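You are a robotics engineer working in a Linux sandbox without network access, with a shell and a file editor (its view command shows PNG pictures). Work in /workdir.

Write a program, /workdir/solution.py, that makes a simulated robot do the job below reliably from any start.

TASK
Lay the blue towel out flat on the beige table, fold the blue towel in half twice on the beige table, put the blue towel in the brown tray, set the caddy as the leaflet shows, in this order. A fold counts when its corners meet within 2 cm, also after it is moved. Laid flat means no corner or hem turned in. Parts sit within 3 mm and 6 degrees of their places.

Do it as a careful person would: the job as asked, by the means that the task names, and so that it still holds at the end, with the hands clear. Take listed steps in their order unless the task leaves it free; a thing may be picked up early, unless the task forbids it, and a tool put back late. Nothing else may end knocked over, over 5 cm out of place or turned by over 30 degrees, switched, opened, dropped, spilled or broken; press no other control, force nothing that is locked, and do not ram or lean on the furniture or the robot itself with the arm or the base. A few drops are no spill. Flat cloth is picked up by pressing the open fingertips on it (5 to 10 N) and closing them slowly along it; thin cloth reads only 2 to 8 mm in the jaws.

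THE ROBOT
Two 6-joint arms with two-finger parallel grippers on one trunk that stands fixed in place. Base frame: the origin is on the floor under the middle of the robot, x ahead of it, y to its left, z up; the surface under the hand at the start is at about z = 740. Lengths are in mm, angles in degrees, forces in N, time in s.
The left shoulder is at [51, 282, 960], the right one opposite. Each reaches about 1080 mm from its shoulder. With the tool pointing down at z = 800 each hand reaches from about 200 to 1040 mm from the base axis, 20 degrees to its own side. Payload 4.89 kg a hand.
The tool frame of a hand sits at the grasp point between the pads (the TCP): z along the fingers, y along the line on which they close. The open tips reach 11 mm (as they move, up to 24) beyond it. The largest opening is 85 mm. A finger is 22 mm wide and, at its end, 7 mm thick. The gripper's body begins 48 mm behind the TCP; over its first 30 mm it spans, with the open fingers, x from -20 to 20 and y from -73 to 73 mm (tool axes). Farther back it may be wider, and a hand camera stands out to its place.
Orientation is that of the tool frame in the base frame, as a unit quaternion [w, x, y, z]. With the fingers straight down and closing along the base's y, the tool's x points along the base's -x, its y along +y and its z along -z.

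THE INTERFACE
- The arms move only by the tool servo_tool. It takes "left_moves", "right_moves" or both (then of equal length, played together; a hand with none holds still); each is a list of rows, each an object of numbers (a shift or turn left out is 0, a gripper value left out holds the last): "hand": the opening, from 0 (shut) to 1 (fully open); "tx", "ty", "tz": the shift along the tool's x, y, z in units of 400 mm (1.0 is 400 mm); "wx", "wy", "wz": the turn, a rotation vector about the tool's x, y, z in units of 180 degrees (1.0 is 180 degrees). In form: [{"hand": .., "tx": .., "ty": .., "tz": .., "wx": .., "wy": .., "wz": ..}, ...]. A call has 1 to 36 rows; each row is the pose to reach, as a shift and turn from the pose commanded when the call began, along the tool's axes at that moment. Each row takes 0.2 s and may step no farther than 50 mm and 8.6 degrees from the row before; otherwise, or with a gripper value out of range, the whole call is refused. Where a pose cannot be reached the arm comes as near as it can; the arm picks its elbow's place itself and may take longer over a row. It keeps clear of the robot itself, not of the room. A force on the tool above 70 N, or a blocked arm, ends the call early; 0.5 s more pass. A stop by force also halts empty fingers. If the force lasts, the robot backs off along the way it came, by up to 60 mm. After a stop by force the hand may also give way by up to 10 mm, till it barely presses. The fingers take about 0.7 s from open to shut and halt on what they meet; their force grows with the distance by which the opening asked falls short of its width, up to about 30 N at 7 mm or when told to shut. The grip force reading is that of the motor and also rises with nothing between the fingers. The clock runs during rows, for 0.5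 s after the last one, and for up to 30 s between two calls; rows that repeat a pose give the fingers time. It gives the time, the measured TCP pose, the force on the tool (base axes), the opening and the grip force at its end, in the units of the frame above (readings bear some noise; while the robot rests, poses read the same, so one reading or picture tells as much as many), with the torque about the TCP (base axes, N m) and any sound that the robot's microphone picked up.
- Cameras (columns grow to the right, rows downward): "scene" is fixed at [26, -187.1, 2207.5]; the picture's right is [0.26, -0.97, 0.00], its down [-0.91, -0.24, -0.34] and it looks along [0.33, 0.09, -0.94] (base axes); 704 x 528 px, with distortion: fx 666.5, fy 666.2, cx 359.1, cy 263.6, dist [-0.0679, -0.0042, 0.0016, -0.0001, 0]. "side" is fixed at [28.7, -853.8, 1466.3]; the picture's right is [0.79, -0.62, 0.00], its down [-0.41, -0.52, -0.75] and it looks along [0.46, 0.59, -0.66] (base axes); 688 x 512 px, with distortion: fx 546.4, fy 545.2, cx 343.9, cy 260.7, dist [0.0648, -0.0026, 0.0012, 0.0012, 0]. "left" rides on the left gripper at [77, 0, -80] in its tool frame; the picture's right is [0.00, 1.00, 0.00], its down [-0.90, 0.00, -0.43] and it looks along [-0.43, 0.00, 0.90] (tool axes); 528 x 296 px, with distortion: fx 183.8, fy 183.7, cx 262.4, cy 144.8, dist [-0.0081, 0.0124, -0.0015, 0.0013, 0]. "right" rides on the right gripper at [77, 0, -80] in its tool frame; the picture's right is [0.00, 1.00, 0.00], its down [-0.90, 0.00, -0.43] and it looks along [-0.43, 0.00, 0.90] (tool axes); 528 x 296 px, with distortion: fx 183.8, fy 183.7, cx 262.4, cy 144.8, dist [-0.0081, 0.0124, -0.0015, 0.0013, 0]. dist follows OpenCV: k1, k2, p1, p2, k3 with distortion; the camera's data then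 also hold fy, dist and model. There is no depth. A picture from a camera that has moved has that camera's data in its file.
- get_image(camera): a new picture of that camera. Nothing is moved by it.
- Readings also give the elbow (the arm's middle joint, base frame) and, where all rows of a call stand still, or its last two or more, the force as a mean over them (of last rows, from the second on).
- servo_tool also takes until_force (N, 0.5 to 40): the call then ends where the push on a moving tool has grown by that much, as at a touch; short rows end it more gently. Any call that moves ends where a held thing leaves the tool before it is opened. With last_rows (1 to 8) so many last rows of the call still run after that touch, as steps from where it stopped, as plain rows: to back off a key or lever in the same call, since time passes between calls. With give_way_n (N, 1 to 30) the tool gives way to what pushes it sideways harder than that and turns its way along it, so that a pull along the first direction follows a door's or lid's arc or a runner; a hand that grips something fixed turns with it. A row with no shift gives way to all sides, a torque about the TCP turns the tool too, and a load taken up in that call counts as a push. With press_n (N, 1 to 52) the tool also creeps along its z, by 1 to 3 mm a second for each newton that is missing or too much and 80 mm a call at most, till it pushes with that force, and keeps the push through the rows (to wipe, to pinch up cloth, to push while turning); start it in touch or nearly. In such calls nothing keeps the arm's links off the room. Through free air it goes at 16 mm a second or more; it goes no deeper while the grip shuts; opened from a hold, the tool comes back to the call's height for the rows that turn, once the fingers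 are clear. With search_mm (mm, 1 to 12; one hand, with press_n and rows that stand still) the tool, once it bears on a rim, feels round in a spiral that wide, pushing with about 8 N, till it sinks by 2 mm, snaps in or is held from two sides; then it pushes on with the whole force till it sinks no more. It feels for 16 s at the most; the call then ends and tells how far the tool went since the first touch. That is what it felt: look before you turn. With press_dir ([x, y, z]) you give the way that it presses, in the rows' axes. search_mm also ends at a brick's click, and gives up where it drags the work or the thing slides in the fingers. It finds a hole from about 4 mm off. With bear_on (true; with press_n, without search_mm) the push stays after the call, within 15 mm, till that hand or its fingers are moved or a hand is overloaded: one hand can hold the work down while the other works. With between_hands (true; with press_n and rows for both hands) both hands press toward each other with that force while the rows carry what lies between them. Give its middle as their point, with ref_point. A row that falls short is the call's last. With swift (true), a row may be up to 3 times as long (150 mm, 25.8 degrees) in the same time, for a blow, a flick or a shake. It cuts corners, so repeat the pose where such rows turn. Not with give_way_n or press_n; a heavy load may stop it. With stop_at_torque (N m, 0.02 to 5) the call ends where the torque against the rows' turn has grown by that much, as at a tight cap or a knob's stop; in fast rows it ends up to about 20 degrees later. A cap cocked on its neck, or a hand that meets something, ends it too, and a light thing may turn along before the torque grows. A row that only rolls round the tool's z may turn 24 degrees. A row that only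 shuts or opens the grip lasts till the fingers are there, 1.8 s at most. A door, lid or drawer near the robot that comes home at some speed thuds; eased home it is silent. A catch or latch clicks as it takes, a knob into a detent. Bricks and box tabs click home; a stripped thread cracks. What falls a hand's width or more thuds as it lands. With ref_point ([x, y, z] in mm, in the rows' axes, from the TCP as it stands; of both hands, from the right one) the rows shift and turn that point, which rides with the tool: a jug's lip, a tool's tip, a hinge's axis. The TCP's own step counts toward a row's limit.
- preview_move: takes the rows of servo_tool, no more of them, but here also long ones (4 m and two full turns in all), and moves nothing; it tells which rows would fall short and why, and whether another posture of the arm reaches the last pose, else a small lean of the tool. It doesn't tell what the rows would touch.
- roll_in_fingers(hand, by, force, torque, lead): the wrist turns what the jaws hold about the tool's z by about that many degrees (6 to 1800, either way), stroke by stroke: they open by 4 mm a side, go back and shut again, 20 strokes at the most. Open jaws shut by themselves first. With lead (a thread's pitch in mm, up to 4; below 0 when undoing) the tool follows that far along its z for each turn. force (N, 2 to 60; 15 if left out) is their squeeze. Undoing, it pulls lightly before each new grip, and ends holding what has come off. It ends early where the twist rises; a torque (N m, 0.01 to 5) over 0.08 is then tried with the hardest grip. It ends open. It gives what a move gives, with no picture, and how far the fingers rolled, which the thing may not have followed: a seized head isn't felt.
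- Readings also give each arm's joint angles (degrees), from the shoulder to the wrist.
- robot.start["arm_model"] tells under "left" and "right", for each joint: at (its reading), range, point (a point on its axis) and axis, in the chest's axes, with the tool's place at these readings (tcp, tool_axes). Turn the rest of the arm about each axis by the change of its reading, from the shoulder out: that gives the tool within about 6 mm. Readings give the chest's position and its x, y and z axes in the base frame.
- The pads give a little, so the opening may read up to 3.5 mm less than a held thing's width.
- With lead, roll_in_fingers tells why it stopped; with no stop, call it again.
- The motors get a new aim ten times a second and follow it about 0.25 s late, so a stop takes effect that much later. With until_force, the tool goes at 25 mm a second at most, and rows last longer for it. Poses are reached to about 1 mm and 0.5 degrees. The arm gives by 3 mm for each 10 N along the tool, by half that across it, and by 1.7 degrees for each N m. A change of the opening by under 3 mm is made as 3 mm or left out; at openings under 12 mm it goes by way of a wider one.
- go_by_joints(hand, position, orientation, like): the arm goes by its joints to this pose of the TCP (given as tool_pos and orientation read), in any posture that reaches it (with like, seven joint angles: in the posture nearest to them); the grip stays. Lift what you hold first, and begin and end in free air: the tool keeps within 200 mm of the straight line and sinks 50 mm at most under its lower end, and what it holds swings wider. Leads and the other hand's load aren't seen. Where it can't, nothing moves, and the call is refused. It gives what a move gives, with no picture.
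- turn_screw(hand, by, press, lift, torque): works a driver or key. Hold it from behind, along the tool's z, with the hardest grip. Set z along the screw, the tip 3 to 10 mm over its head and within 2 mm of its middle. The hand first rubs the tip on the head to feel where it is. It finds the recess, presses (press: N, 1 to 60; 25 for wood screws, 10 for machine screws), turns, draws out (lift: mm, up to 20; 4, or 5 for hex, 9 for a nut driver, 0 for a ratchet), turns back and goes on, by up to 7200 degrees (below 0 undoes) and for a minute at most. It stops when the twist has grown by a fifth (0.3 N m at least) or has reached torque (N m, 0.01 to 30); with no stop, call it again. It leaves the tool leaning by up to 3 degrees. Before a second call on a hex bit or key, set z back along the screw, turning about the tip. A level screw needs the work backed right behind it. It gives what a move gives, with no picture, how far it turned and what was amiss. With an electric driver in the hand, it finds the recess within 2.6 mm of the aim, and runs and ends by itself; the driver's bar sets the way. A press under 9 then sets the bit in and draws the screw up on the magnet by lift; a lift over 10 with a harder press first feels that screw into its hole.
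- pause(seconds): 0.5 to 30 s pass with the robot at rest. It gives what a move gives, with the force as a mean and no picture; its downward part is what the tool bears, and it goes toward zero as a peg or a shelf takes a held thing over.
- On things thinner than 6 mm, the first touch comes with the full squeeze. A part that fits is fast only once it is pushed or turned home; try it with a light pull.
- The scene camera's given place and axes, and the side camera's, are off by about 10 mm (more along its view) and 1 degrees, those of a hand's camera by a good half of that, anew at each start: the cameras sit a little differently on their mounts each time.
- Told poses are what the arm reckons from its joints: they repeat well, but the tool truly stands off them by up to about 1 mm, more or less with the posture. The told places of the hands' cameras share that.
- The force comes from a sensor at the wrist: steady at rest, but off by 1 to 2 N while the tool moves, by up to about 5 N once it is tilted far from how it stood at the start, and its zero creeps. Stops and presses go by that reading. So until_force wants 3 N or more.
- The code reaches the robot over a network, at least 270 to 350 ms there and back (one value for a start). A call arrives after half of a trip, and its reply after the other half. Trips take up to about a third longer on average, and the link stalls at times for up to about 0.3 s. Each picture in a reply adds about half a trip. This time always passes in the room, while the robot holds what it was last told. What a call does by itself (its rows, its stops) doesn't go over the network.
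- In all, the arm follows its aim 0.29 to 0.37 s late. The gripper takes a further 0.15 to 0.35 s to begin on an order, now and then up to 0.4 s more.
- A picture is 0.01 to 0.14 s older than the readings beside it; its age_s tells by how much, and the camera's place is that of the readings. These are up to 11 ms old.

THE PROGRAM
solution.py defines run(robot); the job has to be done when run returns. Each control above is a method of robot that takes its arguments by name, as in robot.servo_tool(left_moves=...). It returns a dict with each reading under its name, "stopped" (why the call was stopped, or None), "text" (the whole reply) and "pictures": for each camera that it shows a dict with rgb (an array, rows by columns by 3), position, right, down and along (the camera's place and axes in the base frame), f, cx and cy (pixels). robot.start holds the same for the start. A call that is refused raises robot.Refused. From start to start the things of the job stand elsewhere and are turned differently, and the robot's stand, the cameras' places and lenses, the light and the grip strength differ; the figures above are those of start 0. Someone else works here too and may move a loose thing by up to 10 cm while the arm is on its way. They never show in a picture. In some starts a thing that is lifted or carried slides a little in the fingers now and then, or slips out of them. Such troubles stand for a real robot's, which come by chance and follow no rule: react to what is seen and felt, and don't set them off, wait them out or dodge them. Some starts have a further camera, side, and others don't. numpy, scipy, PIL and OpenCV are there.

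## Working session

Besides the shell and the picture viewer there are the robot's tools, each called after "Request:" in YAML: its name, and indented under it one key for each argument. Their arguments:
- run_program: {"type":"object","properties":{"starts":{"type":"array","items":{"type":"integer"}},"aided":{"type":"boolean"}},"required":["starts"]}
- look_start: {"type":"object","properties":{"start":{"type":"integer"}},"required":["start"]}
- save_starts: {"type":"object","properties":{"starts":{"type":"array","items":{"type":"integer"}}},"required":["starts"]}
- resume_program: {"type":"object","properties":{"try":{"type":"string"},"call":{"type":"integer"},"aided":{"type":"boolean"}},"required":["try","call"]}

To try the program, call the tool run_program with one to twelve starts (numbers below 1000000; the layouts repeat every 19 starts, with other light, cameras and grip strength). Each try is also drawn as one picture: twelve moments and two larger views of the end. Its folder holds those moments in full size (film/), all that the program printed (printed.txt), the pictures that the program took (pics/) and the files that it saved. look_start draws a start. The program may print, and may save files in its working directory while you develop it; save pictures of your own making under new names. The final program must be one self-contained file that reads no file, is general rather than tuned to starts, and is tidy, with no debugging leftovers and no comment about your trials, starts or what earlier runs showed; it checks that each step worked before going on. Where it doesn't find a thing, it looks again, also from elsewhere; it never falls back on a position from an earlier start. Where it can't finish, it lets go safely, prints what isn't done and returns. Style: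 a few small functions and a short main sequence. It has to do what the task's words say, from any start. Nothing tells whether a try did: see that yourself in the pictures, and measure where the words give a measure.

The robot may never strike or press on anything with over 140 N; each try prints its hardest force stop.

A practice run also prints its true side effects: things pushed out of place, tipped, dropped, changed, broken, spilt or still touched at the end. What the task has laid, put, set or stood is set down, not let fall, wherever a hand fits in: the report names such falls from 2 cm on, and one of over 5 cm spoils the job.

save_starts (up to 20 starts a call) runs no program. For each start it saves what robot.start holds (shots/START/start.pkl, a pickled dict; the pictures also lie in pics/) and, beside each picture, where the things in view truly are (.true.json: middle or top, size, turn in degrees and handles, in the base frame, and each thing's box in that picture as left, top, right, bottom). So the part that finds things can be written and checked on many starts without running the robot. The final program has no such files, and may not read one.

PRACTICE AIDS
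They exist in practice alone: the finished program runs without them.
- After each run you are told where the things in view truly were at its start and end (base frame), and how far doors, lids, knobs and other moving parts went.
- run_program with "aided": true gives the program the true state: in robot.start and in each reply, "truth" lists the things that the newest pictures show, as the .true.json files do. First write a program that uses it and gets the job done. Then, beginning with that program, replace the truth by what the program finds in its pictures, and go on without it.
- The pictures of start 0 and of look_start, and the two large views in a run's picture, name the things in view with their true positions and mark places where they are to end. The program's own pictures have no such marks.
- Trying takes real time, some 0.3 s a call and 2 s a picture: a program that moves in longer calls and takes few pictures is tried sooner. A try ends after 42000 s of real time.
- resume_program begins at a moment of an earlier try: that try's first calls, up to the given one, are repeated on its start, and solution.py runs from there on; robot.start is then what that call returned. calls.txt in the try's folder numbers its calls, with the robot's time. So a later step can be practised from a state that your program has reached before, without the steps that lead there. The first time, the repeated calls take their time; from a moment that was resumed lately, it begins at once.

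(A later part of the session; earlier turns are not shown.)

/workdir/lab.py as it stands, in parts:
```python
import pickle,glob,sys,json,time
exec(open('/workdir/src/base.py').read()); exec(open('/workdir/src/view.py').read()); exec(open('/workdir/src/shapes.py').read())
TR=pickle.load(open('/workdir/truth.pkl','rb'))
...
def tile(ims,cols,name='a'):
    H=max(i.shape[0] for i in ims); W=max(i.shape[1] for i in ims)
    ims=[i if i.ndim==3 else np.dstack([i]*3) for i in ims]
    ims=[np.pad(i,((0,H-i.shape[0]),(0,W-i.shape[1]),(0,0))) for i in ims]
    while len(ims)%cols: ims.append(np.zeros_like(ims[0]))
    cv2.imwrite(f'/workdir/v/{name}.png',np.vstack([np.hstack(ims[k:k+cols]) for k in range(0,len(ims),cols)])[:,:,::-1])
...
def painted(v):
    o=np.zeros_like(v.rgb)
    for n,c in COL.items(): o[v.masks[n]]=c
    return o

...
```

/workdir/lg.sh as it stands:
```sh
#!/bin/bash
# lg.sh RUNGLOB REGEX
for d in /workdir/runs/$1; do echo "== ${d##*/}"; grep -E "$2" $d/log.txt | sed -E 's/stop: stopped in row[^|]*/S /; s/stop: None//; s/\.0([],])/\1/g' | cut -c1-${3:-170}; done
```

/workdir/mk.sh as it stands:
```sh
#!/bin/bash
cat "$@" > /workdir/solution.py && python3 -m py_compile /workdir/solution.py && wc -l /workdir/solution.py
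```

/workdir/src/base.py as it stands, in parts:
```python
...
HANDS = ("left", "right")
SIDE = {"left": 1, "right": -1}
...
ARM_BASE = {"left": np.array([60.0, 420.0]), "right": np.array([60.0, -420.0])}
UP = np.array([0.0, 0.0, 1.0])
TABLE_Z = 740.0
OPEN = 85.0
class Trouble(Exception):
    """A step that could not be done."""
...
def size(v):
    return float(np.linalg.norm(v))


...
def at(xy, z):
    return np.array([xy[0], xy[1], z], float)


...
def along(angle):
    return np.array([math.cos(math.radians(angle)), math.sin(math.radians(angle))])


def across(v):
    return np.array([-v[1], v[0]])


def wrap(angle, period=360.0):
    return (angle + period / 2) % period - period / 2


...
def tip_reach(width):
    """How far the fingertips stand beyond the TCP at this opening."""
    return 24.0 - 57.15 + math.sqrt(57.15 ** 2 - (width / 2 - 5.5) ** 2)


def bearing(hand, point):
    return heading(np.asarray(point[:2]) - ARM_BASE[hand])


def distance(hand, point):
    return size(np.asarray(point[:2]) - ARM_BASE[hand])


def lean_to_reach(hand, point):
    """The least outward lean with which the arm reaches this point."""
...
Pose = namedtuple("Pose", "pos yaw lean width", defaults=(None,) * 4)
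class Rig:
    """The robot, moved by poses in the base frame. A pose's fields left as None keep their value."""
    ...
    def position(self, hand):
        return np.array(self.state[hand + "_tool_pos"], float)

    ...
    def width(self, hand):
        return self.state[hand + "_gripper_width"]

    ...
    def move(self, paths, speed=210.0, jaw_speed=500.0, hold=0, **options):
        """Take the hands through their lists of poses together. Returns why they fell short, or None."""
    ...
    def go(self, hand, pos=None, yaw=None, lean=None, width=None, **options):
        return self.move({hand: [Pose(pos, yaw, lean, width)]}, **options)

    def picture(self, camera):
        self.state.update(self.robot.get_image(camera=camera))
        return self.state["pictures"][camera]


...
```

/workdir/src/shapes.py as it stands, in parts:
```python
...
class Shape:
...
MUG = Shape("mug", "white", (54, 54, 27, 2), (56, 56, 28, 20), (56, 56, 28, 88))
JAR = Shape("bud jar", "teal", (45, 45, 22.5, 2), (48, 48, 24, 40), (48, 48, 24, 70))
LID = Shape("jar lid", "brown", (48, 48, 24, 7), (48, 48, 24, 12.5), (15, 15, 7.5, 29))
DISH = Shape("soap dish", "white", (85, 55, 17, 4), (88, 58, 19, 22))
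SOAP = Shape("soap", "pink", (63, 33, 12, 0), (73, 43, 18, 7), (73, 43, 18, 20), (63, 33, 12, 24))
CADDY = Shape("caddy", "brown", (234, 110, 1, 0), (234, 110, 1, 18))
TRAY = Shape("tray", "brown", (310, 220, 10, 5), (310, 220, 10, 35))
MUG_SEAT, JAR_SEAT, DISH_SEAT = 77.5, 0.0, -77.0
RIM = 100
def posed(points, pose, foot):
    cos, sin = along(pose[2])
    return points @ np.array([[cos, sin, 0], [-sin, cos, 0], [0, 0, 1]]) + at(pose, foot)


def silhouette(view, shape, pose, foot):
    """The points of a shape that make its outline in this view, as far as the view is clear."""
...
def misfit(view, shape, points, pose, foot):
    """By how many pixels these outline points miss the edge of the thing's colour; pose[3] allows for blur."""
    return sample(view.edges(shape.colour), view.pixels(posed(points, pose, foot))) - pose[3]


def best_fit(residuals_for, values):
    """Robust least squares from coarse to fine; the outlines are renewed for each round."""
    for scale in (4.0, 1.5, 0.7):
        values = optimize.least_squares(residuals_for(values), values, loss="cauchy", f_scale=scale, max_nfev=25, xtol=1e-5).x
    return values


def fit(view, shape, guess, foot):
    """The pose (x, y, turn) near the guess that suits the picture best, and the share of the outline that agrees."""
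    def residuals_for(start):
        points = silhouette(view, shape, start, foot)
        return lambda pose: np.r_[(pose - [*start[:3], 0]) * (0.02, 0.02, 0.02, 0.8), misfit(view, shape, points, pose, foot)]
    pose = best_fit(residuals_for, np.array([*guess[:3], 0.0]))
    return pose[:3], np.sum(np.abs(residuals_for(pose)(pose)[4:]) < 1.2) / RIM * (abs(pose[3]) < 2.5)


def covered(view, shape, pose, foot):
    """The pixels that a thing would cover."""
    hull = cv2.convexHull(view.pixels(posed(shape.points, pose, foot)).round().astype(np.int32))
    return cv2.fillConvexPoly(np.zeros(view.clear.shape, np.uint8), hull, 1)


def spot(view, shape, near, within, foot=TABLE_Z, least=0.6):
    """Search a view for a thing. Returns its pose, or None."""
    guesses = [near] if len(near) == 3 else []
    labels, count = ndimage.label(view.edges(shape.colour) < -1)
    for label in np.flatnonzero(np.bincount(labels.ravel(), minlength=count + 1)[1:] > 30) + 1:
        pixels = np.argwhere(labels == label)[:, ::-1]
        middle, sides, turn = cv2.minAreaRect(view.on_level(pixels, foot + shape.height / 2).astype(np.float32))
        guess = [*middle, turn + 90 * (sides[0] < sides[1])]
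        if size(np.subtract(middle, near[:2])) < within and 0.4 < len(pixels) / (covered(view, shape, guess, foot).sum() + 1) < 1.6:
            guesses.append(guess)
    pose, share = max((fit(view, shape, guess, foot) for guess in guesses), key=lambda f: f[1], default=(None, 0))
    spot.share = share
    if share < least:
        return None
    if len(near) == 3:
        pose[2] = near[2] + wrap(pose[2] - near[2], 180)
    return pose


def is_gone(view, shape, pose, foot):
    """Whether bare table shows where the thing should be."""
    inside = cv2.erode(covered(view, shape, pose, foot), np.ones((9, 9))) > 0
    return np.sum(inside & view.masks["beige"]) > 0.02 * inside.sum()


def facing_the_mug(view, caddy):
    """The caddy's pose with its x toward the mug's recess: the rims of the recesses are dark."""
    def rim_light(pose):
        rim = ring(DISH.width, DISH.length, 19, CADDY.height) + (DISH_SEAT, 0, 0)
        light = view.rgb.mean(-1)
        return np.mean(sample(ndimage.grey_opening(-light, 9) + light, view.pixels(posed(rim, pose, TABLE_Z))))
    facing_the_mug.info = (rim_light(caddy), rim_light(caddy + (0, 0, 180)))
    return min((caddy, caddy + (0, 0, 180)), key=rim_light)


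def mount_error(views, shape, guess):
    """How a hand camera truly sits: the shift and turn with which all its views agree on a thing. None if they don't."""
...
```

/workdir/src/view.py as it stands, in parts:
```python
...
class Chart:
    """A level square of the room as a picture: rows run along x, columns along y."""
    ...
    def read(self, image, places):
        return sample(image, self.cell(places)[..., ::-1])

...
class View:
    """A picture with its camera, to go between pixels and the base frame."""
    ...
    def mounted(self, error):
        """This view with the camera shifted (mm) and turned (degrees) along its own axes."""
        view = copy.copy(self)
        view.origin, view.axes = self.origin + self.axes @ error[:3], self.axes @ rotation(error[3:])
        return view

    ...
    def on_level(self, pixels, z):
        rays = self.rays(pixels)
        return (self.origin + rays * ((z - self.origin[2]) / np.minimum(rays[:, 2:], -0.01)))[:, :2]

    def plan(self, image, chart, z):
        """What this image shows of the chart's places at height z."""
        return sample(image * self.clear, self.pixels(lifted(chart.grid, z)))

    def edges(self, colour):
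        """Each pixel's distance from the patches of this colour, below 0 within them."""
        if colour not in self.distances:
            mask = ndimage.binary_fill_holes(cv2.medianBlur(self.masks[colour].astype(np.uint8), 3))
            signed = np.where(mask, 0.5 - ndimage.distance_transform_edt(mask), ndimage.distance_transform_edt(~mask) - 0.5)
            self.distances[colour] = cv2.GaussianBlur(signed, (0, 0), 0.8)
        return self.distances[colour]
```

```bash
cd /workdir && python3 - <<'E'
s=open('src/shapes.py').read()
i=s.index('def fit('); j=s.index('def covered')
s=s[:i]+'''def fit(view, shape, guess, foot):
    """The pose (x, y, turn) near the guess that suits the picture best, and the blur that goes with it."""
    def residuals_for(start):
        points = silhouette(view, shape, start, foot)
        return lambda pose: np.r_[(pose - [*start[:3], 0]) * (0.02, 0.02, 0.02, 0.8), misfit(view, shape, points, pose, foot)]
    return best_fit(residuals_for, np.array([*guess[:3], 0.0]))


def agreement(view, shape, pose, foot):
    """The share of the thing's outline that the view bears out."""
    gaps = misfit(view, shape, silhouette(view, shape, pose, foot), pose, foot)
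    return np.sum(np.abs(gaps) < 1.2) / RIM * (abs(pose[3]) < 2.5)


'''+s[j:]
i=s.index('def spot('); j=s.index('def is_gone')
s=s[:i]+'''def blobs(view, shape, foot):
    """Rough poses of the patches that have the thing's colour and about its size."""
    labels = ndimage.label(view.edges(shape.colour) < -1)[0]
    for label in np.flatnonzero(np.bincount(labels.ravel())[1:] > 30) + 1:
        pixels = np.argwhere(labels == label)[:, ::-1]
        middle, sides, turn = cv2.minAreaRect(view.on_level(pixels, foot + shape.height / 2).astype(np.float32))
        guess = np.array([*middle, turn + 90 * (sides[0] < sides[1])])
        if 0.4 < len(pixels) / (covered(view, shape, guess, foot).sum() + 1) < 1.6:
            yield guess


def spot(views, shape, near, within, foot=TABLE_Z, least=0.65):
    """Search views for a thing near a pose. Returns its pose, or None."""
    poses = [fit(view, shape, guess, foot) for view in views for guess in [near, *blobs(view, shape, foot)]
             if size(guess[:2] - near[:2]) < within]
    shares = [sorted(agreement(view, shape, pose, foot) for view in views)[-3:] for pose in poses]
    best = np.argmax(np.sum(shares, 1))
    spot.share = shares[best]
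    if max(shares[best]) < least:
        return None
    return at(poses[best], near[2] + wrap(poses[best][2] - near[2], 180))


'''+s[j:]
s=s.replace('''    facing_the_mug.info = (rim_light(caddy), rim_light(caddy + (0, 0, 180)))
''','')
open('src/shapes.py','w').write(s)
E
cat > src/room.py <<'E'


# ---------------------------------------------------------------- the room

TRAVEL_Z = 900.0
PARTS = (MUG, JAR, LID, DISH, SOAP)


def stance(hand, place, z, yaw=None, width=None):
    return Pose(at(place, z), yaw, lean_to_reach(hand, at(place, z)), width)


def in_easy_reach(hand, place):
    return ARM_BASE[hand] + along(bearing(hand, place)) * np.clip(distance(hand, place), 360, 780)


def table_corners(view):
    """The least and the greatest x and y of the table top in a view."""
    chart = Chart((700, 0), 1100, 5.0)
    top = ndimage.binary_opening(view.plan(view.masks["beige"], chart, TABLE_Z) > 0.5, iterations=4)
    labels = ndimage.label(ndimage.binary_dilation(top, iterations=10))[0]
    if top.sum() < 4000:
        raise Trouble("the table is not in view")
    return np.percentile(chart.grid[top & (labels == np.bincount(labels[top]).argmax())], [0.3, 99.7], axis=0)


class Room:
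    """The robot and what it has found out about the table."""

    def __init__(self, robot):
        self.rig = Rig(robot)
        self.mounts = {hand: np.zeros(6) for hand in HANDS}
        self.poses, self.feet = {}, dict.fromkeys((CADDY, TRAY, *PARTS), TABLE_Z)
        self.table = self.zone = None

    def look(self, hand):
        return View(self.rig.picture(hand)).mounted(self.mounts[hand])

    def travel(self, hand, place, z, yaw=None, width=None):
        """Take an empty hand over the things on the table to a new place."""
        here = self.rig.aim[hand].pos
        path = [Pose(at(here, TRAVEL_Z))] * int(here[2] < TRAVEL_Z - 10)
        path += [stance(hand, place, max(z, TRAVEL_Z), yaw, width)] + [stance(hand, place, z)] * int(z < TRAVEL_Z)
        return self.rig.move({hand: path}, hold=1)

    def look_from(self, hand, place, z, yaw=0.0):
        self.travel(hand, place, z, yaw, OPEN)
        return self.look(hand)

    def post(self, hand):
        """Where a hand waits and overlooks its own side of the table."""
        return in_easy_reach(hand, (self.table[0, 0] + 170, self.table[:, 1].mean() + SIDE[hand] * 380))

    def stand_by(self, hand):
        if size(self.rig.aim[hand].pos - at(self.post(hand), 1100)) > 20:
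            self.travel(hand, self.post(hand), 1100, 0.0)

    def overviews(self, hand):
        """Views of this hand's side of the table, from one place after another."""
        for shift, yaw in (((0, 0), 0), ((-40, -150), -30), ((60, 60), 30), ((100, -260), 0)):
            yield self.look_from(hand, in_easy_reach(hand, self.post(hand) + np.multiply(shift, (1, SIDE[hand]))), 1100, yaw * SIDE[hand])

    def search(self, hand, shape):
        """Look for a thing all over the table."""
        views = []
        for view in self.overviews(hand):
            views.append(view)
            pose = spot(views, shape, self.poses.get(shape, at(self.post(hand), 0)), 700, self.feet[shape], 0.55)
            if pose is not None and (len(views) > 1 or shape not in PARTS):
                return pose
        raise Trouble(f"the {shape.name} is not to be found")

    def locate(self, hand, shape, yaw, z=TRAVEL_Z):
        """Find a thing's exact pose from above it, and search for it if it is no longer there."""
        for _ in range(4):
            old = self.poses[shape]
            pose = spot([self.look_from(hand, old, z, yaw)], shape, old, 160, self.feet[shape])
            self.poses[shape] = self.search(hand, shape) if pose is None else pose
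            if pose is not None and size(pose[:2] - old[:2]) < 25:
                return pose
        raise Trouble(f"the {shape.name} is not clearly seen")

    def calibrate(self, hand, shape, z):
        """Find a thing and, by looking at it from all round, how the hand's camera sits."""
        for _ in range(3):
            pose = self.poses[shape] = self.search(hand, shape)
            views = [self.look(hand)]
            for yaw, rise, lean in ((-70, 0, 0), (-25, 110, 18), (20, 0, 0), (75, 50, 0)):
                place = pose[:2] + along(yaw) * (20 - 5 * lean)
                self.rig.move({hand: [Pose(at(place, z + rise), yaw, lean_to_reach(hand, at(place, z + rise)) + along(yaw) * lean)]}, hold=1)
                views.append(self.look(hand))
            error = mount_error(views, shape, pose)
            if error is not None:
                self.mounts[hand] = error
                return [view.mounted(error) for view in views]
        raise Trouble(f"the {hand} camera's views of the {shape.name} disagree")


def footprint(room, shape):
    return posed(shape.points, room.poses[shape], 0)[:, :2]


def survey(room):
    """Find the table and everything on it, and choose where the towel is to lie."""
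    room.table = table_corners(View(room.rig.picture("scene"), on_hand=False))
    room.rig.move({hand: [Pose(at(room.rig.aim[hand].pos, 1100)), stance(hand, room.post(hand), 1100)] for hand in HANDS})
    views = room.calibrate("right", TRAY, 990)
    room.poses[TRAY] = spot(views, TRAY, room.poses[TRAY], 50, least=0)
    room.stand_by("right")
    views = room.calibrate("left", CADDY, 910)
    room.poses[CADDY] = facing_the_mug(views[3], spot(views, CADDY, room.poses[CADDY], 50, least=0))
    views += itertools.islice(room.overviews("left"), 2)
    for shape in PARTS:
        pose = spot(views, shape, at(room.post("left"), 0), 600)
        room.poses[shape] = room.search("left", shape) if pose is None else pose
    edge = table_corners(room.look_from("left", in_easy_reach("left", room.post("left") - (110, 60)), 1100))
    room.table[0, 0], room.table[1, 1] = edge[0, 0], edge[1, 1]
    room.zone = towel_zone(room)


def towel_zone(room):
    """The middle of the flat towel: between tray and caddy, and as near the robot as the arms can work."""
    y = (footprint(room, TRAY)[:, 1].max() + footprint(room, CADDY)[:, 1].min()) / 2 + 5
    nearest = [ARM_BASE[h][0] + math.sqrt(max(280 ** 2 - (y + SIDE[h] * 200 - ARM_BASE[h][1]) ** 2, 0)) for h in HANDS]
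    return np.array([max(room.table[0, 0] + 45, *nearest) + TOWEL[0] / 2, y])
E
cat > src/parts.py <<'E'


# ---------------------------------------------------------------- picking and placing

# span: what the jaws close on; tips: the fingertips' height above the foot; turn: the hand's yaw from the part's
# length; side: how far to the hand's left the part's middle lies; play: how much wider the jaws open.
Grip = namedtuple("Grip", "span tips turn side play")
GRIPS = {MUG: Grip(56, 48, 0, 0, 20), JAR: Grip(48, 34, 0, 0, 20), LID: Grip(15, 15, 0, 0, 20),
         DISH: Grip(4, 10.5, 0, 27, 20), SOAP: Grip(73, 11, 90, 0, 12)}
SEAT_DEPTH = 8.0


def hand_place(shape, pose, yaw):
    return pose[:2] - across(along(yaw)) * GRIPS[shape].side


def hand_height(shape, foot):
    return foot + GRIPS[shape].tips + tip_reach(GRIPS[shape].span)


def finger_room(room, shape, pose, yaw):
    """The least gap between the open hand, down at this part, and the other parts."""
    grip, gaps = GRIPS[shape], [60.0]
    for other in PARTS:
        if other is not shape:
            knuckles = room.feet[other] + other.height > room.feet[shape] + grip.tips + 25
            half = np.array([20 if knuckles else 11, (grip.span + grip.play) / 2 + (33 if knuckles else 8)])
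            offsets = (footprint(room, other) - hand_place(shape, pose, yaw)) @ np.c_[along(yaw), across(along(yaw))]
            gaps.append((np.abs(offsets) - half).max(1).min())
    return min(gaps)


def best_yaw(room, shape, pose, wish):
    """A yaw that suits the part, leaves the fingers room and is near the wished one."""
    yaws = np.arange(-90, 91, 15) if shape.round else wrap(pose[2] + GRIPS[shape].turn + np.array([0, 180]))
    return max((y for y in yaws if abs(y) <= 120), key=lambda y: min(finger_room(room, shape, pose, y), 12) - abs(y - wish) / 60)


def pick(room, shape, wish):
    """Take a part with the left hand. Returns its pose as it was taken."""
    rig, grip, foot = room.rig, GRIPS[shape], room.feet[shape]
    for _ in range(4):
        yaw = best_yaw(room, shape, room.poses[shape], wish)
        pose = room.locate("left", shape, yaw, foot + shape.height + 80)
        yaw = best_yaw(room, shape, pose, yaw) if not shape.round else yaw
        place = hand_place(shape, pose, yaw)
        rig.go("left", at(place, foot + shape.height + 32), yaw, np.zeros(2), grip.span + grip.play, hold=1)
        if is_gone(room.look("left"), shape, pose, foot):
            continue
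        if not rig.go("left", at(place, hand_height(shape, foot)), until_force=6):
            rig.go("left", width=grip.span + 4, jaw_speed=50)
            rig.go("left", width=max(grip.span - 12, 0), hold=1)
            say(rig, "grip " + shape.name, ["left"])
            if max(grip.span - 6, 1) < rig.width("left") < grip.span + 4:
                return pose
            rig.go("left", width=grip.span + grip.play)
        rig.go("left", at(place, foot + shape.height + 80))
    raise Trouble(f"the {shape.name} could not be gripped")


def carry_height(room, shape, start, end):
    """The least height of the part's foot at which it and the hand clear what stands on the way."""
    way, foot = np.linspace(start[:2], end[:2], 30), TABLE_Z
    for other in (CADDY, *PARTS):
        if other is not shape:
            outline = cv2.convexHull(footprint(room, other).astype(np.float32))
            gap = -max(cv2.pointPolygonTest(outline, tuple(map(float, p)), True) for p in way)
            top = room.feet[other] + other.height
            if gap < 80 + GRIPS[shape].side:
                foot = max(foot, top if gap < shape.length / 2 + 14 else top - GRIPS[shape].tips - 22)
    return foot + 14


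def carry(room, shape, target, foot, yaw):
    """Bring the held part to just above its target. Returns why that failed, or None."""
    rig, place = room.rig, hand_place(shape, target, yaw)
    high = hand_height(shape, max(carry_height(room, shape, room.poses[shape], target), foot + 14))
    return rig.move({"left": [Pose(at(rig.aim["left"].pos, high)), Pose(at(place, high), yaw)]}, speed=160, hold=1)


def lower(room, shape, foot, seek):
    """Lower the held part till it rests at this height; feel for its seat if it stops on the rim."""
    rig = room.rig
    rest = at(rig.aim["left"].pos, hand_height(shape, foot))
    rig.go("left", rest + UP * (SEAT_DEPTH + 5), speed=120)
    rig.go("left", rest - UP * 6, speed=15, until_force=4)
    say(rig, "down %.1f" % (rig.position("left")[2] - rest[2]), ["left"])
    if seek and rig.position("left")[2] > rest[2] + 2.5:
        rig.go("left", hold=2, press_n=8, search_mm=5)
        say(rig, "sought %.1f" % (rig.position("left")[2] - rest[2]), ["left"])
        print(rig.state["text"].split("\n")[0][:300])
    return rig.position("left")[2] < rest[2] + 2.5


def release(room, shape, pose, foot):
    rig = room.rig
    rig.go("left", width=GRIPS[shape].span + 12, jaw_speed=60, hold=1)
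    rig.go("left", at(rig.aim["left"].pos, foot + shape.height + 80), speed=150)
    room.poses[shape], room.feet[shape] = pose, foot


def parking_place(room, shape):
    """The roomiest spot of bare table beyond the towel's zone that the left arm reaches well."""
    view = next(room.overviews("left"))
    chart = Chart(room.post("left"), 400, 5.0)
    bare = view.plan(view.masks["beige"], chart, TABLE_Z) > 0.5
    x, y = np.moveaxis(chart.grid, -1, 0)
    gaps = ndimage.distance_transform_edt(bare | (y < room.zone[1] + 290)) * chart.step
    reach = np.linalg.norm(chart.grid - ARM_BASE["left"], axis=-1)
    fits = (y > room.zone[1] + CLEAR + shape.length / 2) & (x < footprint(room, CADDY)[:, 0].max()) & (reach > 310) & (reach < 850)
    merit = np.where(fits, np.minimum(gaps, 75) - np.linalg.norm(chart.grid - room.poses[shape][:2], axis=-1) / 100, 0)
    if merit.max() < shape.length / 2:
        raise Trouble(f"there is no room to put the {shape.name} aside")
    return chart.place(np.unravel_index(merit.argmax(), merit.shape))


def clear_the_zone(room):
    """Put the parts that stand in the towel's way aside."""
    for shape in PARTS:
        if footprint(room, shape)[:, 1].min() < room.zone[1] + CLEAR - 15:
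            place = parking_place(room, shape)
            pose = pick(room, shape, 0)
            yaw = room.rig.aim["left"].yaw
            carry(room, shape, at(place, pose[2]), TABLE_Z, yaw)
            room.look("left")
            lower(room, shape, TABLE_Z, False)
            release(room, shape, at(place, pose[2]), TABLE_Z)


def seat(room, shape):
    """Where the leaflet puts a part: its pose, the height of its foot, and the yaw of the hand that sets it."""
    caddy, floor = room.poses[CADDY], TABLE_Z + CADDY.height - SEAT_DEPTH
    yaw = wrap(caddy[2])
    if shape is LID:
        return room.poses[JAR], floor + JAR.height - 7, yaw
    if shape is SOAP:
        return room.poses[DISH], floor + 4, yaw
    offset = {MUG: MUG_SEAT, JAR: JAR_SEAT, DISH: DISH_SEAT}[shape]
    return at(caddy[:2] + along(yaw) * offset, yaw - 90), floor, yaw - 90 * (shape is DISH)


def set_part(room, shape):
    room.locate("left", CADDY, 0, 930)
    target, foot, yaw = seat(room, shape)
    pick(room, shape, yaw)
    room.look("left")
    carry(room, shape, target, foot, yaw)
    room.look("left")
    lower(room, shape, foot, shape is not SOAP)
    room.look("left")
    release(room, shape, target, foot)
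    view = room.look("left")
    pose = spot([view], shape, target, 20, foot, 0.0)
    print("SET", shape.name, "off", (pose - target).round(1), spot.share, "target", target.round(1), truth(room.rig, TRUE[shape.name]))
E
cat > src/dev.py <<'E'


import pickle, sys, time as _time
sys.stdout = open("log.txt", "w", buffering=1)
np.set_printoptions(precision=1, suppress=True)
TRUE = {"mug": "tooth mug", "bud jar": "bud jar", "jar lid": "jar lid", "soap dish": "guest soap dish", "soap": "pink guest soap", "caddy": "basin caddy", "tray": "towel tray"}
_n = [0]
def truth(rig, name="blue towel"):
    t = rig.state.get("truth")
    if isinstance(t, dict):
        t = t.get("things", t)
    for a in t or []:
        if a["name"] == name:
            return {k: v for k, v in a.items() if k in ("centre", "yaw", "tilt", "foot_top_z", "own_corners", "lies_open")}
def say(rig, tag, hands=HANDS):
    print(tag, "t=%.1f" % rig.state["time"], "stop:", rig.state["stopped"] and rig.state["stopped"][:60], *["| %s %s F %s w %.1f g %.1f" % (h[0], rig.state[h + "_tool_pos"], rig.state[h + "_contact_force"], rig.width(h), rig.state[h + "_grasp_force"]) for h in hands])
_look = Room.look
def _l(self, hand):
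    view = _look(self, hand)
    _n[0] += 1
    f = sys._getframe(1)
    while f.f_code.co_name in ("look_from", "overviews", "<listcomp>", "<genexpr>"):
        f = f.f_back
    tag = f.f_code.co_name.replace("_", "")
    st = {k: v for k, v in self.rig.state.items() if k not in ("pictures", "arm_model")}
    pickle.dump({"pics": {hand: self.rig.state["pictures"][hand]}, "state": st, "mount": self.mounts[hand], "zone": self.zone, "table": self.table,
                 "poses": {s.name: (p, self.feet[s]) for s, p in self.poses.items()}}, open("s%03d_%s.pkl" % (_n[0], tag), "wb"))
    print("LOOK", _n[0], tag, hand, "t=%.1f" % st["time"], *([truth(self.rig)] if "towel" in tag else []))
    return view
Room.look = _l
_settle = Rig.settle
def _s(self, goals, pressed):
    why = _settle(self, goals, pressed)
    if why and "force on the tool changed" not in why:
        print("WHY t=%.1f" % self.state["time"], why, {h: (g.pos.round(), round(float(g.yaw)), g.lean.round(), self.position(h), self.state[h + "_joint angles"]) for h, g in goals.items()})
    return why
Rig.settle = _s
_init = Trouble.__init__
def _t(self, *a):
    print("TROUBLE", *a)
    _init(self, *a)
Trouble.__init__ = _t
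E
cat > exp/e8.py <<'E'
TOWEL = (270.0, 455.0)
CLEAR = 320.0
def run(robot):
    room = Room(robot)
    survey(room)
    print("SURVEY", room.table, room.zone, room.mounts, {s.name: p for s, p in room.poses.items()})
    clear_the_zone(room)
    for shape in PARTS:
        set_part(room, shape)
    room.locate("left", CADDY, 0, 930)
    room.stand_by("left")
E
sed -i 's/return \[View(s\[.pics.\]\[cam\],cam in HANDS) for/return [View(s["pics"][cam],cam in HANDS).mounted(s.get("mount",np.zeros(6))) for/' lab.py
./mk.sh src/base.py src/view.py src/shapes.py src/room.py src/parts.py src/dev.py exp/e8.py
```

```text
737 /workdir/solution.py
```

Request:
run_program:
  starts: [14,17,18]
  aided: true

```text
start 14: the program crashed; ended at 152 s after 94 calls; force stops 0; side effects: none; picture: runs/010_start14/film.png
truly, at the start (base frame, mm): blue towel middle [446.0, -318.0, 760.0], its own corners [[369.0, -328.0, 743.0], [498.0, -412.0, 745.0], [545.0, -172.0, 744.0], [328.0, -320.0, 765.0]], 32% lying open; beige table top [578.0, -300.0, 740.0], turned -90.0 degrees; brown tray top [418.0, -680.0, 745.0], turned -90.0 degrees; tooth mug middle [456.0, -132.0, 784.0], turned 65.0 degrees; bud jar middle [361.0, -165.0, 775.0], turned -38.0 degrees; jar lid middle [401.0, 222.0, 754.0], turned -89.0 degrees; guest soap dish middle [316.0, -16.0, 751.0], turned 12.0 degrees; pink guest soap middle [302.0, 219.0, 752.0], turned 94.0 degrees; basin caddy middle [538.0, 65.0, 749.0], turned -90.0 degrees; towel tray middle [418.0, -680.0, 757.0], turned -90.0 degrees; leaflet middle [796.0, -169.0, 873.0], turned -85.0 degrees
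truly, at the end (base frame, mm): blue towel middle [446.0, -318.0, 760.0], its own corners [[369.0, -328.0, 743.0], [498.0, -412.0, 745.0], [545.0, -172.0, 744.0], [328.0, -320.0, 765.0]], 32% lying open; beige table top [578.0, -300.0, 740.0], turned -90.0 degrees; brown tray top [418.0, -680.0, 745.0], turned -90.0 degrees; tooth mug middle [410.0, 42.0, 784.0], turned 65.0 degrees; bud jar middle [329.0, 102.0, 775.0], turned -38.0 degrees; jar lid middle [401.0, 222.0, 754.0], turned -89.0 degrees; guest soap dish middle [501.0, 258.0, 751.0], turned 12.0 degrees; pink guest soap middle [302.0, 219.0, 752.0], turned 94.0 degrees; basin caddy middle [538.0, 65.0, 749.0], turned -90.0 degrees; towel tray middle [418.0, -680.0, 757.0], turned -90.0 degrees; leaflet middle [796.0, -169.0, 873.0], turned -85.0 degrees
Traceback (most recent call last):
  File "solution.py", line 735, in run
    set_part(room, shape)
    ~~~~~~~~^^^^^^^^^^^^^
  File "solution.py", line 675, in set_part
    pick(room, shape, yaw)
    ~~~~^^^^^^^^^^^^^^^^^^
  File "solution.py", line 588, in pick
    raise Trouble(f"the {shape.name} could not be gripped")
<run_path>.Trouble: the mug could not be gripped

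start 17: the program crashed; ended at 194 s after 115 calls; force stops 0; side effects: none; picture: runs/010_start17/film.png
truly, at the start (base frame, mm): blue towel middle [775.0, -90.0, 761.0], its own corners [[714.0, -91.0, 743.0], [818.0, -172.0, 743.0], [840.0, 43.0, 743.0], [667.0, -87.0, 758.0]], 29% lying open; beige table top [928.0, -50.0, 740.0], turned -90.0 degrees; brown tray top [768.0, -430.0, 745.0], turned -90.0 degrees; tooth mug middle [724.0, 220.0, 784.0], turned -96.0 degrees; bud jar middle [767.0, 362.0, 775.0], turned 142.0 degrees; jar lid middle [744.0, 476.0, 754.0], turned -160.0 degrees; guest soap dish middle [638.0, 91.0, 751.0], turned 68.0 degrees; pink guest soap middle [656.0, 358.0, 752.0], turned 56.0 degrees; basin caddy middle [888.0, 315.0, 749.0], turned -90.0 degrees; towel tray middle [768.0, -430.0, 757.0], turned -90.0 degrees
truly, at the end (base frame, mm): blue towel middle [775.0, -90.0, 761.0], its own corners [[714.0, -91.0, 743.0], [818.0, -172.0, 743.0], [840.0, 43.0, 743.0], [667.0, -87.0, 758.0]], 29% lying open; beige table top [928.0, -50.0, 740.0], turned -90.0 degrees; brown tray top [768.0, -430.0, 745.0], turned -90.0 degrees; tooth mug middle [889.0, 391.0, 792.0], turned -96.0 degrees; bud jar middle [889.0, 313.0, 783.0], turned 141.0 degrees; jar lid middle [744.0, 476.0, 754.0], turned -160.0 degrees; guest soap dish middle [840.0, 506.0, 751.0], turned 68.0 degrees; pink guest soap middle [656.0, 358.0, 752.0], turned 56.0 degrees; basin caddy middle [888.0, 314.0, 749.0], turned -90.0 degrees; towel tray middle [768.0, -430.0, 757.0], turned -90.0 degrees
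Traceback (most recent call last):
  File "solution.py", line 735, in run
    set_part(room, shape)
    ~~~~~~~~^^^^^^^^^^^^^
  File "solution.py", line 675, in set_part
    pick(room, shape, yaw)
    ~~~~^^^^^^^^^^^^^^^^^^
  File "solution.py", line 588, in pick
    raise Trouble(f"the {shape.name} could not be gripped")
<run_path>.Trouble: the jar lid could not be gripped

start 18: the program crashed; ended at 151 s after 91 calls; force stops 0; side effects: none; picture: runs/010_start18/film.png
truly, at the start (base frame, mm): blue towel middle [504.0, 22.0, 761.0], its own corners [[444.0, 12.0, 743.0], [552.0, -61.0, 743.0], [575.0, 168.0, 744.0], [406.0, -4.0, 756.0]], 30% lying open; beige table top [628.0, 50.0, 740.0], turned -90.0 degrees; brown tray top [468.0, -330.0, 745.0], turned -90.0 degrees; tooth mug middle [462.0, 420.0, 784.0], turned -44.0 degrees; bud jar middle [324.0, 329.0, 775.0], turned -124.0 degrees; jar lid middle [395.0, 539.0, 754.0], turned 143.0 degrees; guest soap dish middle [470.0, 238.0, 751.0], turned 109.0 degrees; pink guest soap middle [351.0, 443.0, 752.0], turned -129.0 degrees; basin caddy middle [588.0, 415.0, 749.0], turned -90.0 degrees; leaflet middle [808.0, 148.0, 873.0], turned -91.0 degrees
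truly, at the end (base frame, mm): blue towel middle [504.0, 22.0, 761.0], its own corners [[444.0, 12.0, 743.0], [552.0, -61.0, 743.0], [575.0, 168.0, 744.0], [406.0, -4.0, 756.0]], 30% lying open; beige table top [628.0, 50.0, 740.0], turned -90.0 degrees; brown tray top [468.0, -330.0, 745.0], turned -90.0 degrees; tooth mug middle [462.0, 420.0, 784.0], turned -44.0 degrees; bud jar middle [340.0, 622.0, 775.0], turned -124.0 degrees; jar lid middle [395.0, 539.0, 754.0], turned 143.0 degrees; guest soap dish middle [485.0, 588.0, 751.0], turned 109.0 degrees; pink guest soap middle [351.0, 443.0, 752.0], turned -129.0 degrees; basin caddy middle [588.0, 415.0, 749.0], turned -90.0 degrees; towel tray middle [468.0, -330.0, 757.0], turned -90.0 degrees; leaflet middle [808.0, 148.0, 873.0], turned -91.0 degrees
Traceback (most recent call last):
  File "solution.py", line 735, in run
    set_part(room, shape)
    ~~~~~~~~^^^^^^^^^^^^^
  File "solution.py", line 675, in set_part
    pick(room, shape, yaw)
    ~~~~^^^^^^^^^^^^^^^^^^
  File "solution.py", line 588, in pick
    raise Trouble(f"the {shape.name} could not be gripped")
<run_path>.Trouble: the mug could not be gripped
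```

```bash
cd /workdir; ./lg.sh '010*' 'SURVEY|grip|down|sought|SET|WHY|TROUBLE|pick' 330; python3 show.py '010_start14,010_start17' left pick,setpart,clearthezone 5 390
```

```text
== 010_start14
SURVEY [[ 220. -780.]
LOOK 18 pick left t=57.8
grip mug t=65.2  | l [456.7, -132.9, 807] F [-0.2, 0, 1.1] w 55.1 g 43.1
down -0.4 t=71.8 S | l [410.1, 42.1, 807] F [0.1, -0.3, 1] w 55.1 g 42.8
LOOK 22 pick left t=83.8
grip bud jar t=90.2  | l [362.7, -165.5, 794.8] F [-0.6, 0.5, 1.8] w 47.9 g 43.0
down -0.1 t=97.7 S | l [330.5, 102, 794.8] F [0.1, -0.4, 1.3] w 47.9 g 42.4
LOOK 26 pick left t=110.2
grip soap dish t=115.7  | l [289.4, -22.7, 776.2] F [1.7, 0.6, 6.1] w 4.2 g 40.0
down 2.0 t=124.3 S | l [474.3, 251.2, 776.4] F [0.4, 0.3, 0.6] w 4.2 g 39.1
LOOK 30 pick left t=137.9
LOOK 32 pick left t=142.3
LOOK 34 pick left t=146.5
LOOK 36 pick left t=151.5
TROUBLE the mug could not be gripped
== 010_start17
SURVEY [[ 570.  -706.8]
LOOK 18 pick left t=55.9
grip mug t=63.2  | l [724.6, 220.4, 807.3] F [0, 0.1, 0.5] w 55.6 g 19.9
down 0.0 t=70.6 S | l [649.8, 466.7, 807.4] F [0.7, -0.1, 0.9] w 55.6 g 20.2
LOOK 22 pick left t=83.0
grip soap dish t=93.3  | l [626.7, 65.8, 776.2] F [0.2, -0.4, 4.8] w 4.4 g 9.5
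down 2.2 t=102.2 S | l [829.6, 481.6, 776.6] F [0.6, -0.2, 1] w 4.0 g 9.6
LOOK 26 pick left t=114.4
grip mug t=121.7  | l [649.4, 467.8, 807.4] F [0.7, 0.1, 0.2] w 55.6 g 19.9
down -2.2 t=130.0 S | l [888.2, 392.2, 815.2] F [0.2, 0.2, 1.6] w 55.6 g 20.3
SET mug off [-0.4 -0.9  1.9] [np.float64(0.79)] target [888.5 392.5  -0.1] {'centre': [888, 391, 792], 'yaw': -96, 'tilt': 0, 'foot_top_z': [748, 836]}
LOOK 33 pick left t=144.7
grip bud jar t=151.6  | l [767, 362.6, 794.7] F [0.2, -0.1, 0.7] w 47.6 g 19.6
down -2.1 t=158.8 S | l [889.4, 314.1, 802.8] F [0.4, 0, 0.6] w 47.6 g 20.2
SET bud jar off [ 1.1 -0.2  2. ] [np.float64(1.0)] target [888.9 313.7  -0.2] {'centre': [889, 313, 783], 'yaw': 141, 'tilt': 0, 'foot_top_z': [748, 818]}
LOOK 40 pick left t=174.5
LOOK 42 pick left t=180.8
LOOK 44 pick left t=186.9
LOOK 46 pick left t=193.1
TROUBLE the jar lid could not be gripped
== 010_start18
SURVEY [[ 270. -620.]
LOOK 18 pick left t=60.4
grip bud jar t=67.0  | l [324.5, 329.4, 795.2] F [-0.6, -0.5, 1] w 47.9 g 28.5
down 0.1 t=74.9 S | l [340, 622.6, 795] F [-0.3, 0.4, 0.8] w 47.9 g 28.9
LOOK 22 pick left t=87.2
LOOK 24 pick left t=97.2
LOOK 26 pick left t=106.4
grip soap dish t=111.9  | l [478.5, 212.3, 775.9] F [-1.3, 0.4, 7.5] w 4.5 g 25.7
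down 1.7 t=120.8 S | l [493.4, 561.9, 776.1] F [-0.4, -0.1, 1] w 3.9 g 25.8
LOOK 30 pick left t=133.7
LOOK 32 pick left t=138.8
LOOK 34 pick left t=144.0
LOOK 36 pick left t=150.0
TROUBLE the mug could not be gripped
```

View /workdir/v/a.png

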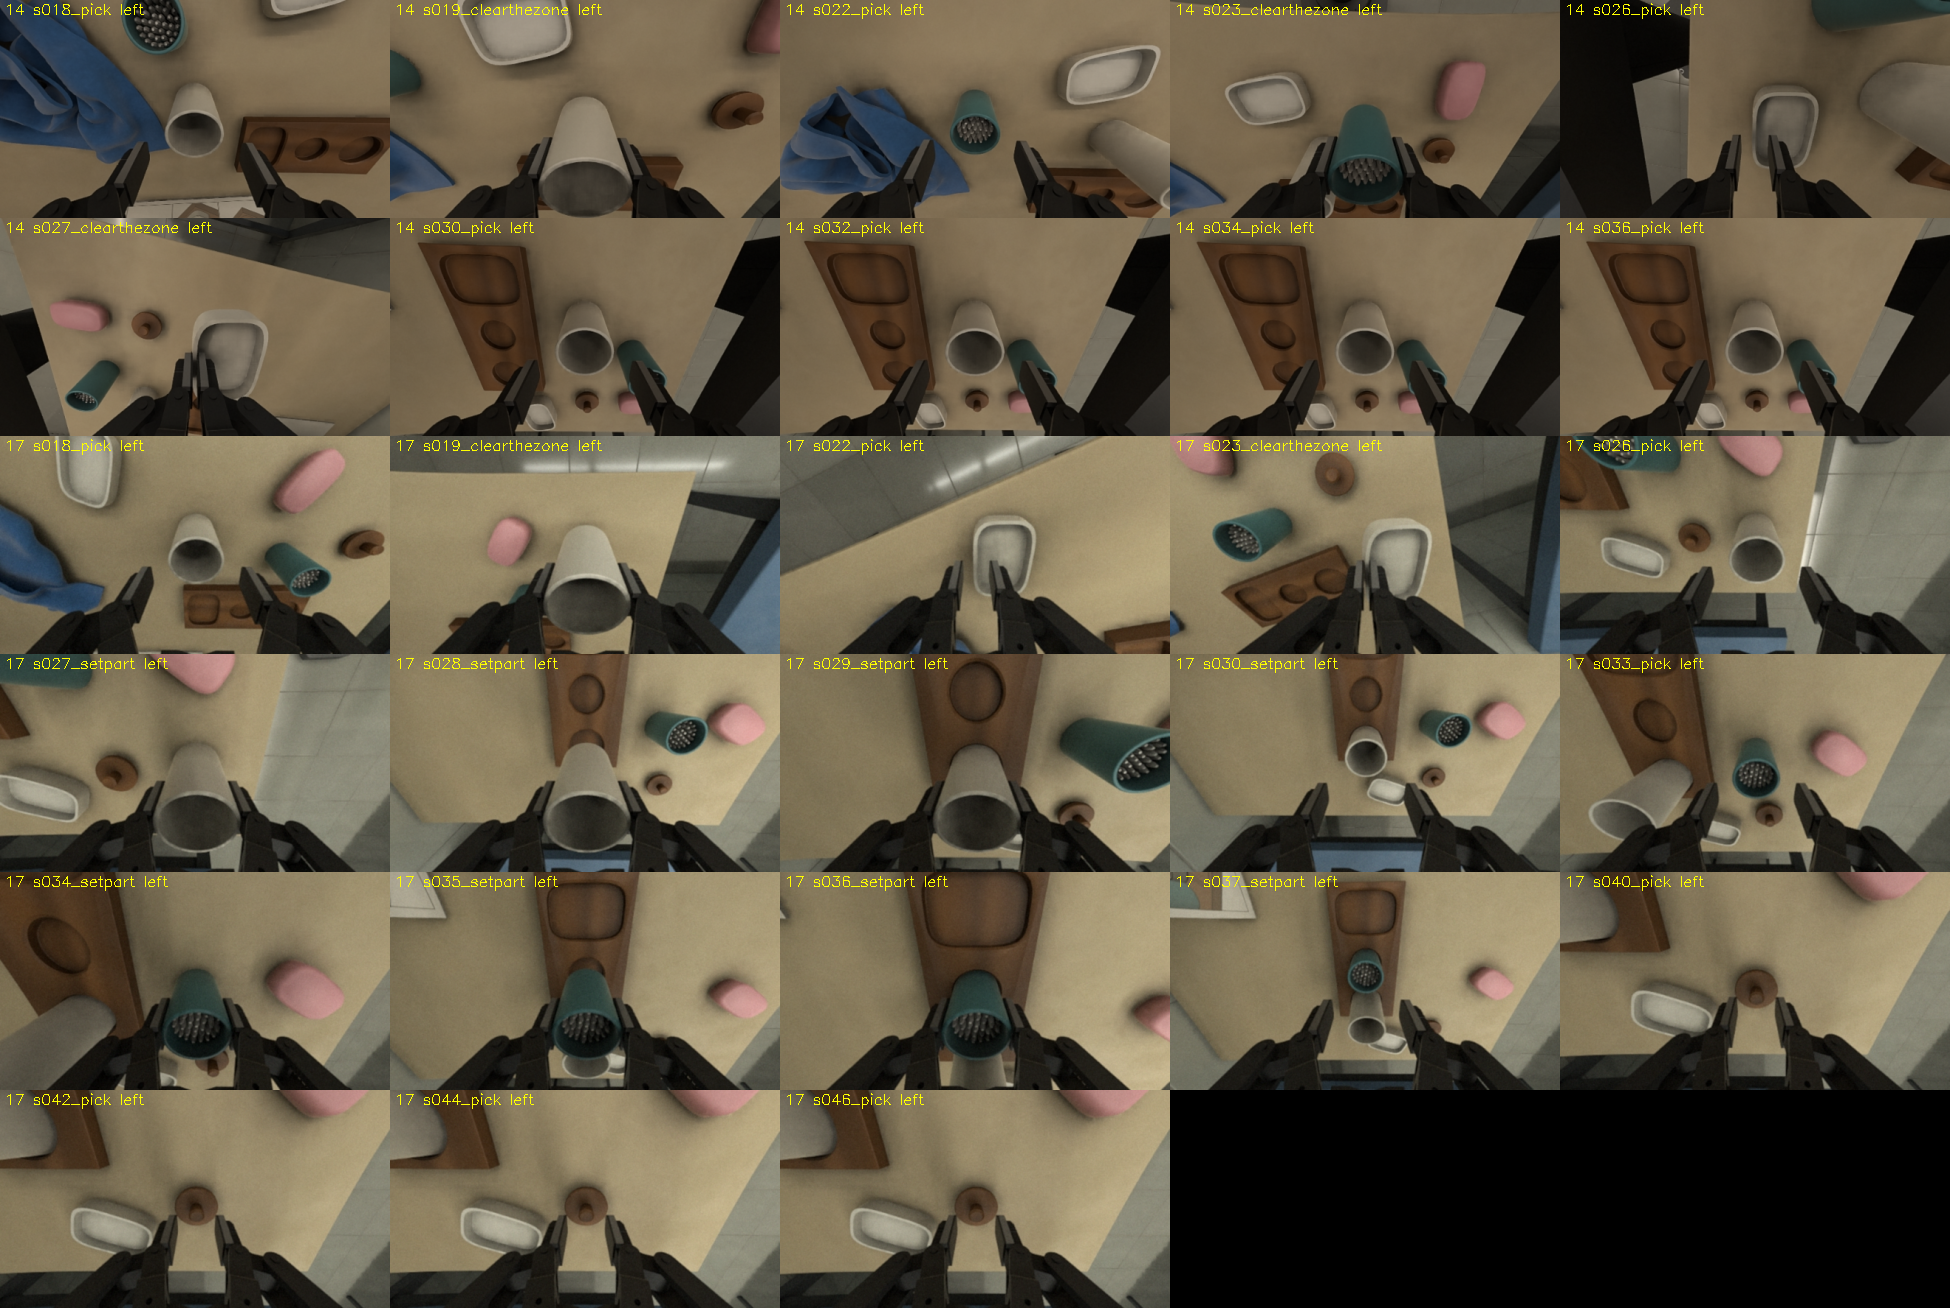

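```bash
cd /workdir && cat >> lab.py <<'E'
def snap(run,n):
    s=pickle.load(open(glob.glob(f'/workdir/runs/{run}/s%03d_*.pkl'%n)[0],'rb')); cam=list(s['pics'])[0]
    v=View(s['pics'][cam],cam in HANDS).mounted(s.get('mount',np.zeros(6))); v.s=s; return v
E
cat > t.py <<'E'
from lab import *
ims=[]
for r,n in (('010_start14',29),('010_start14',30),('010_start18',29),('010_start18',30),('010_start18',22),('010_start17',40),('010_start17',28),('010_start17',30),('010_start17',35),('010_start17',23)):
    v=snap(r,n); c=lambda i: cv2.resize(i[40:296,136:392],(390,390),interpolation=cv2.INTER_NEAREST)
    f=cv2.GaussianBlur(v.rgb.astype(np.float32),(0,0),0.8)+2; b=np.log(f[...,2]/f[...,0]); b-=np.median(b[v.masks['beige']])
    ims.append(np.vstack([c(np.clip(v.rgb*1.5,0,255).astype(np.uint8)),c(painted(v))]))
tile(ims,5)
E
python3 t.py
```

```text
(no output)
```

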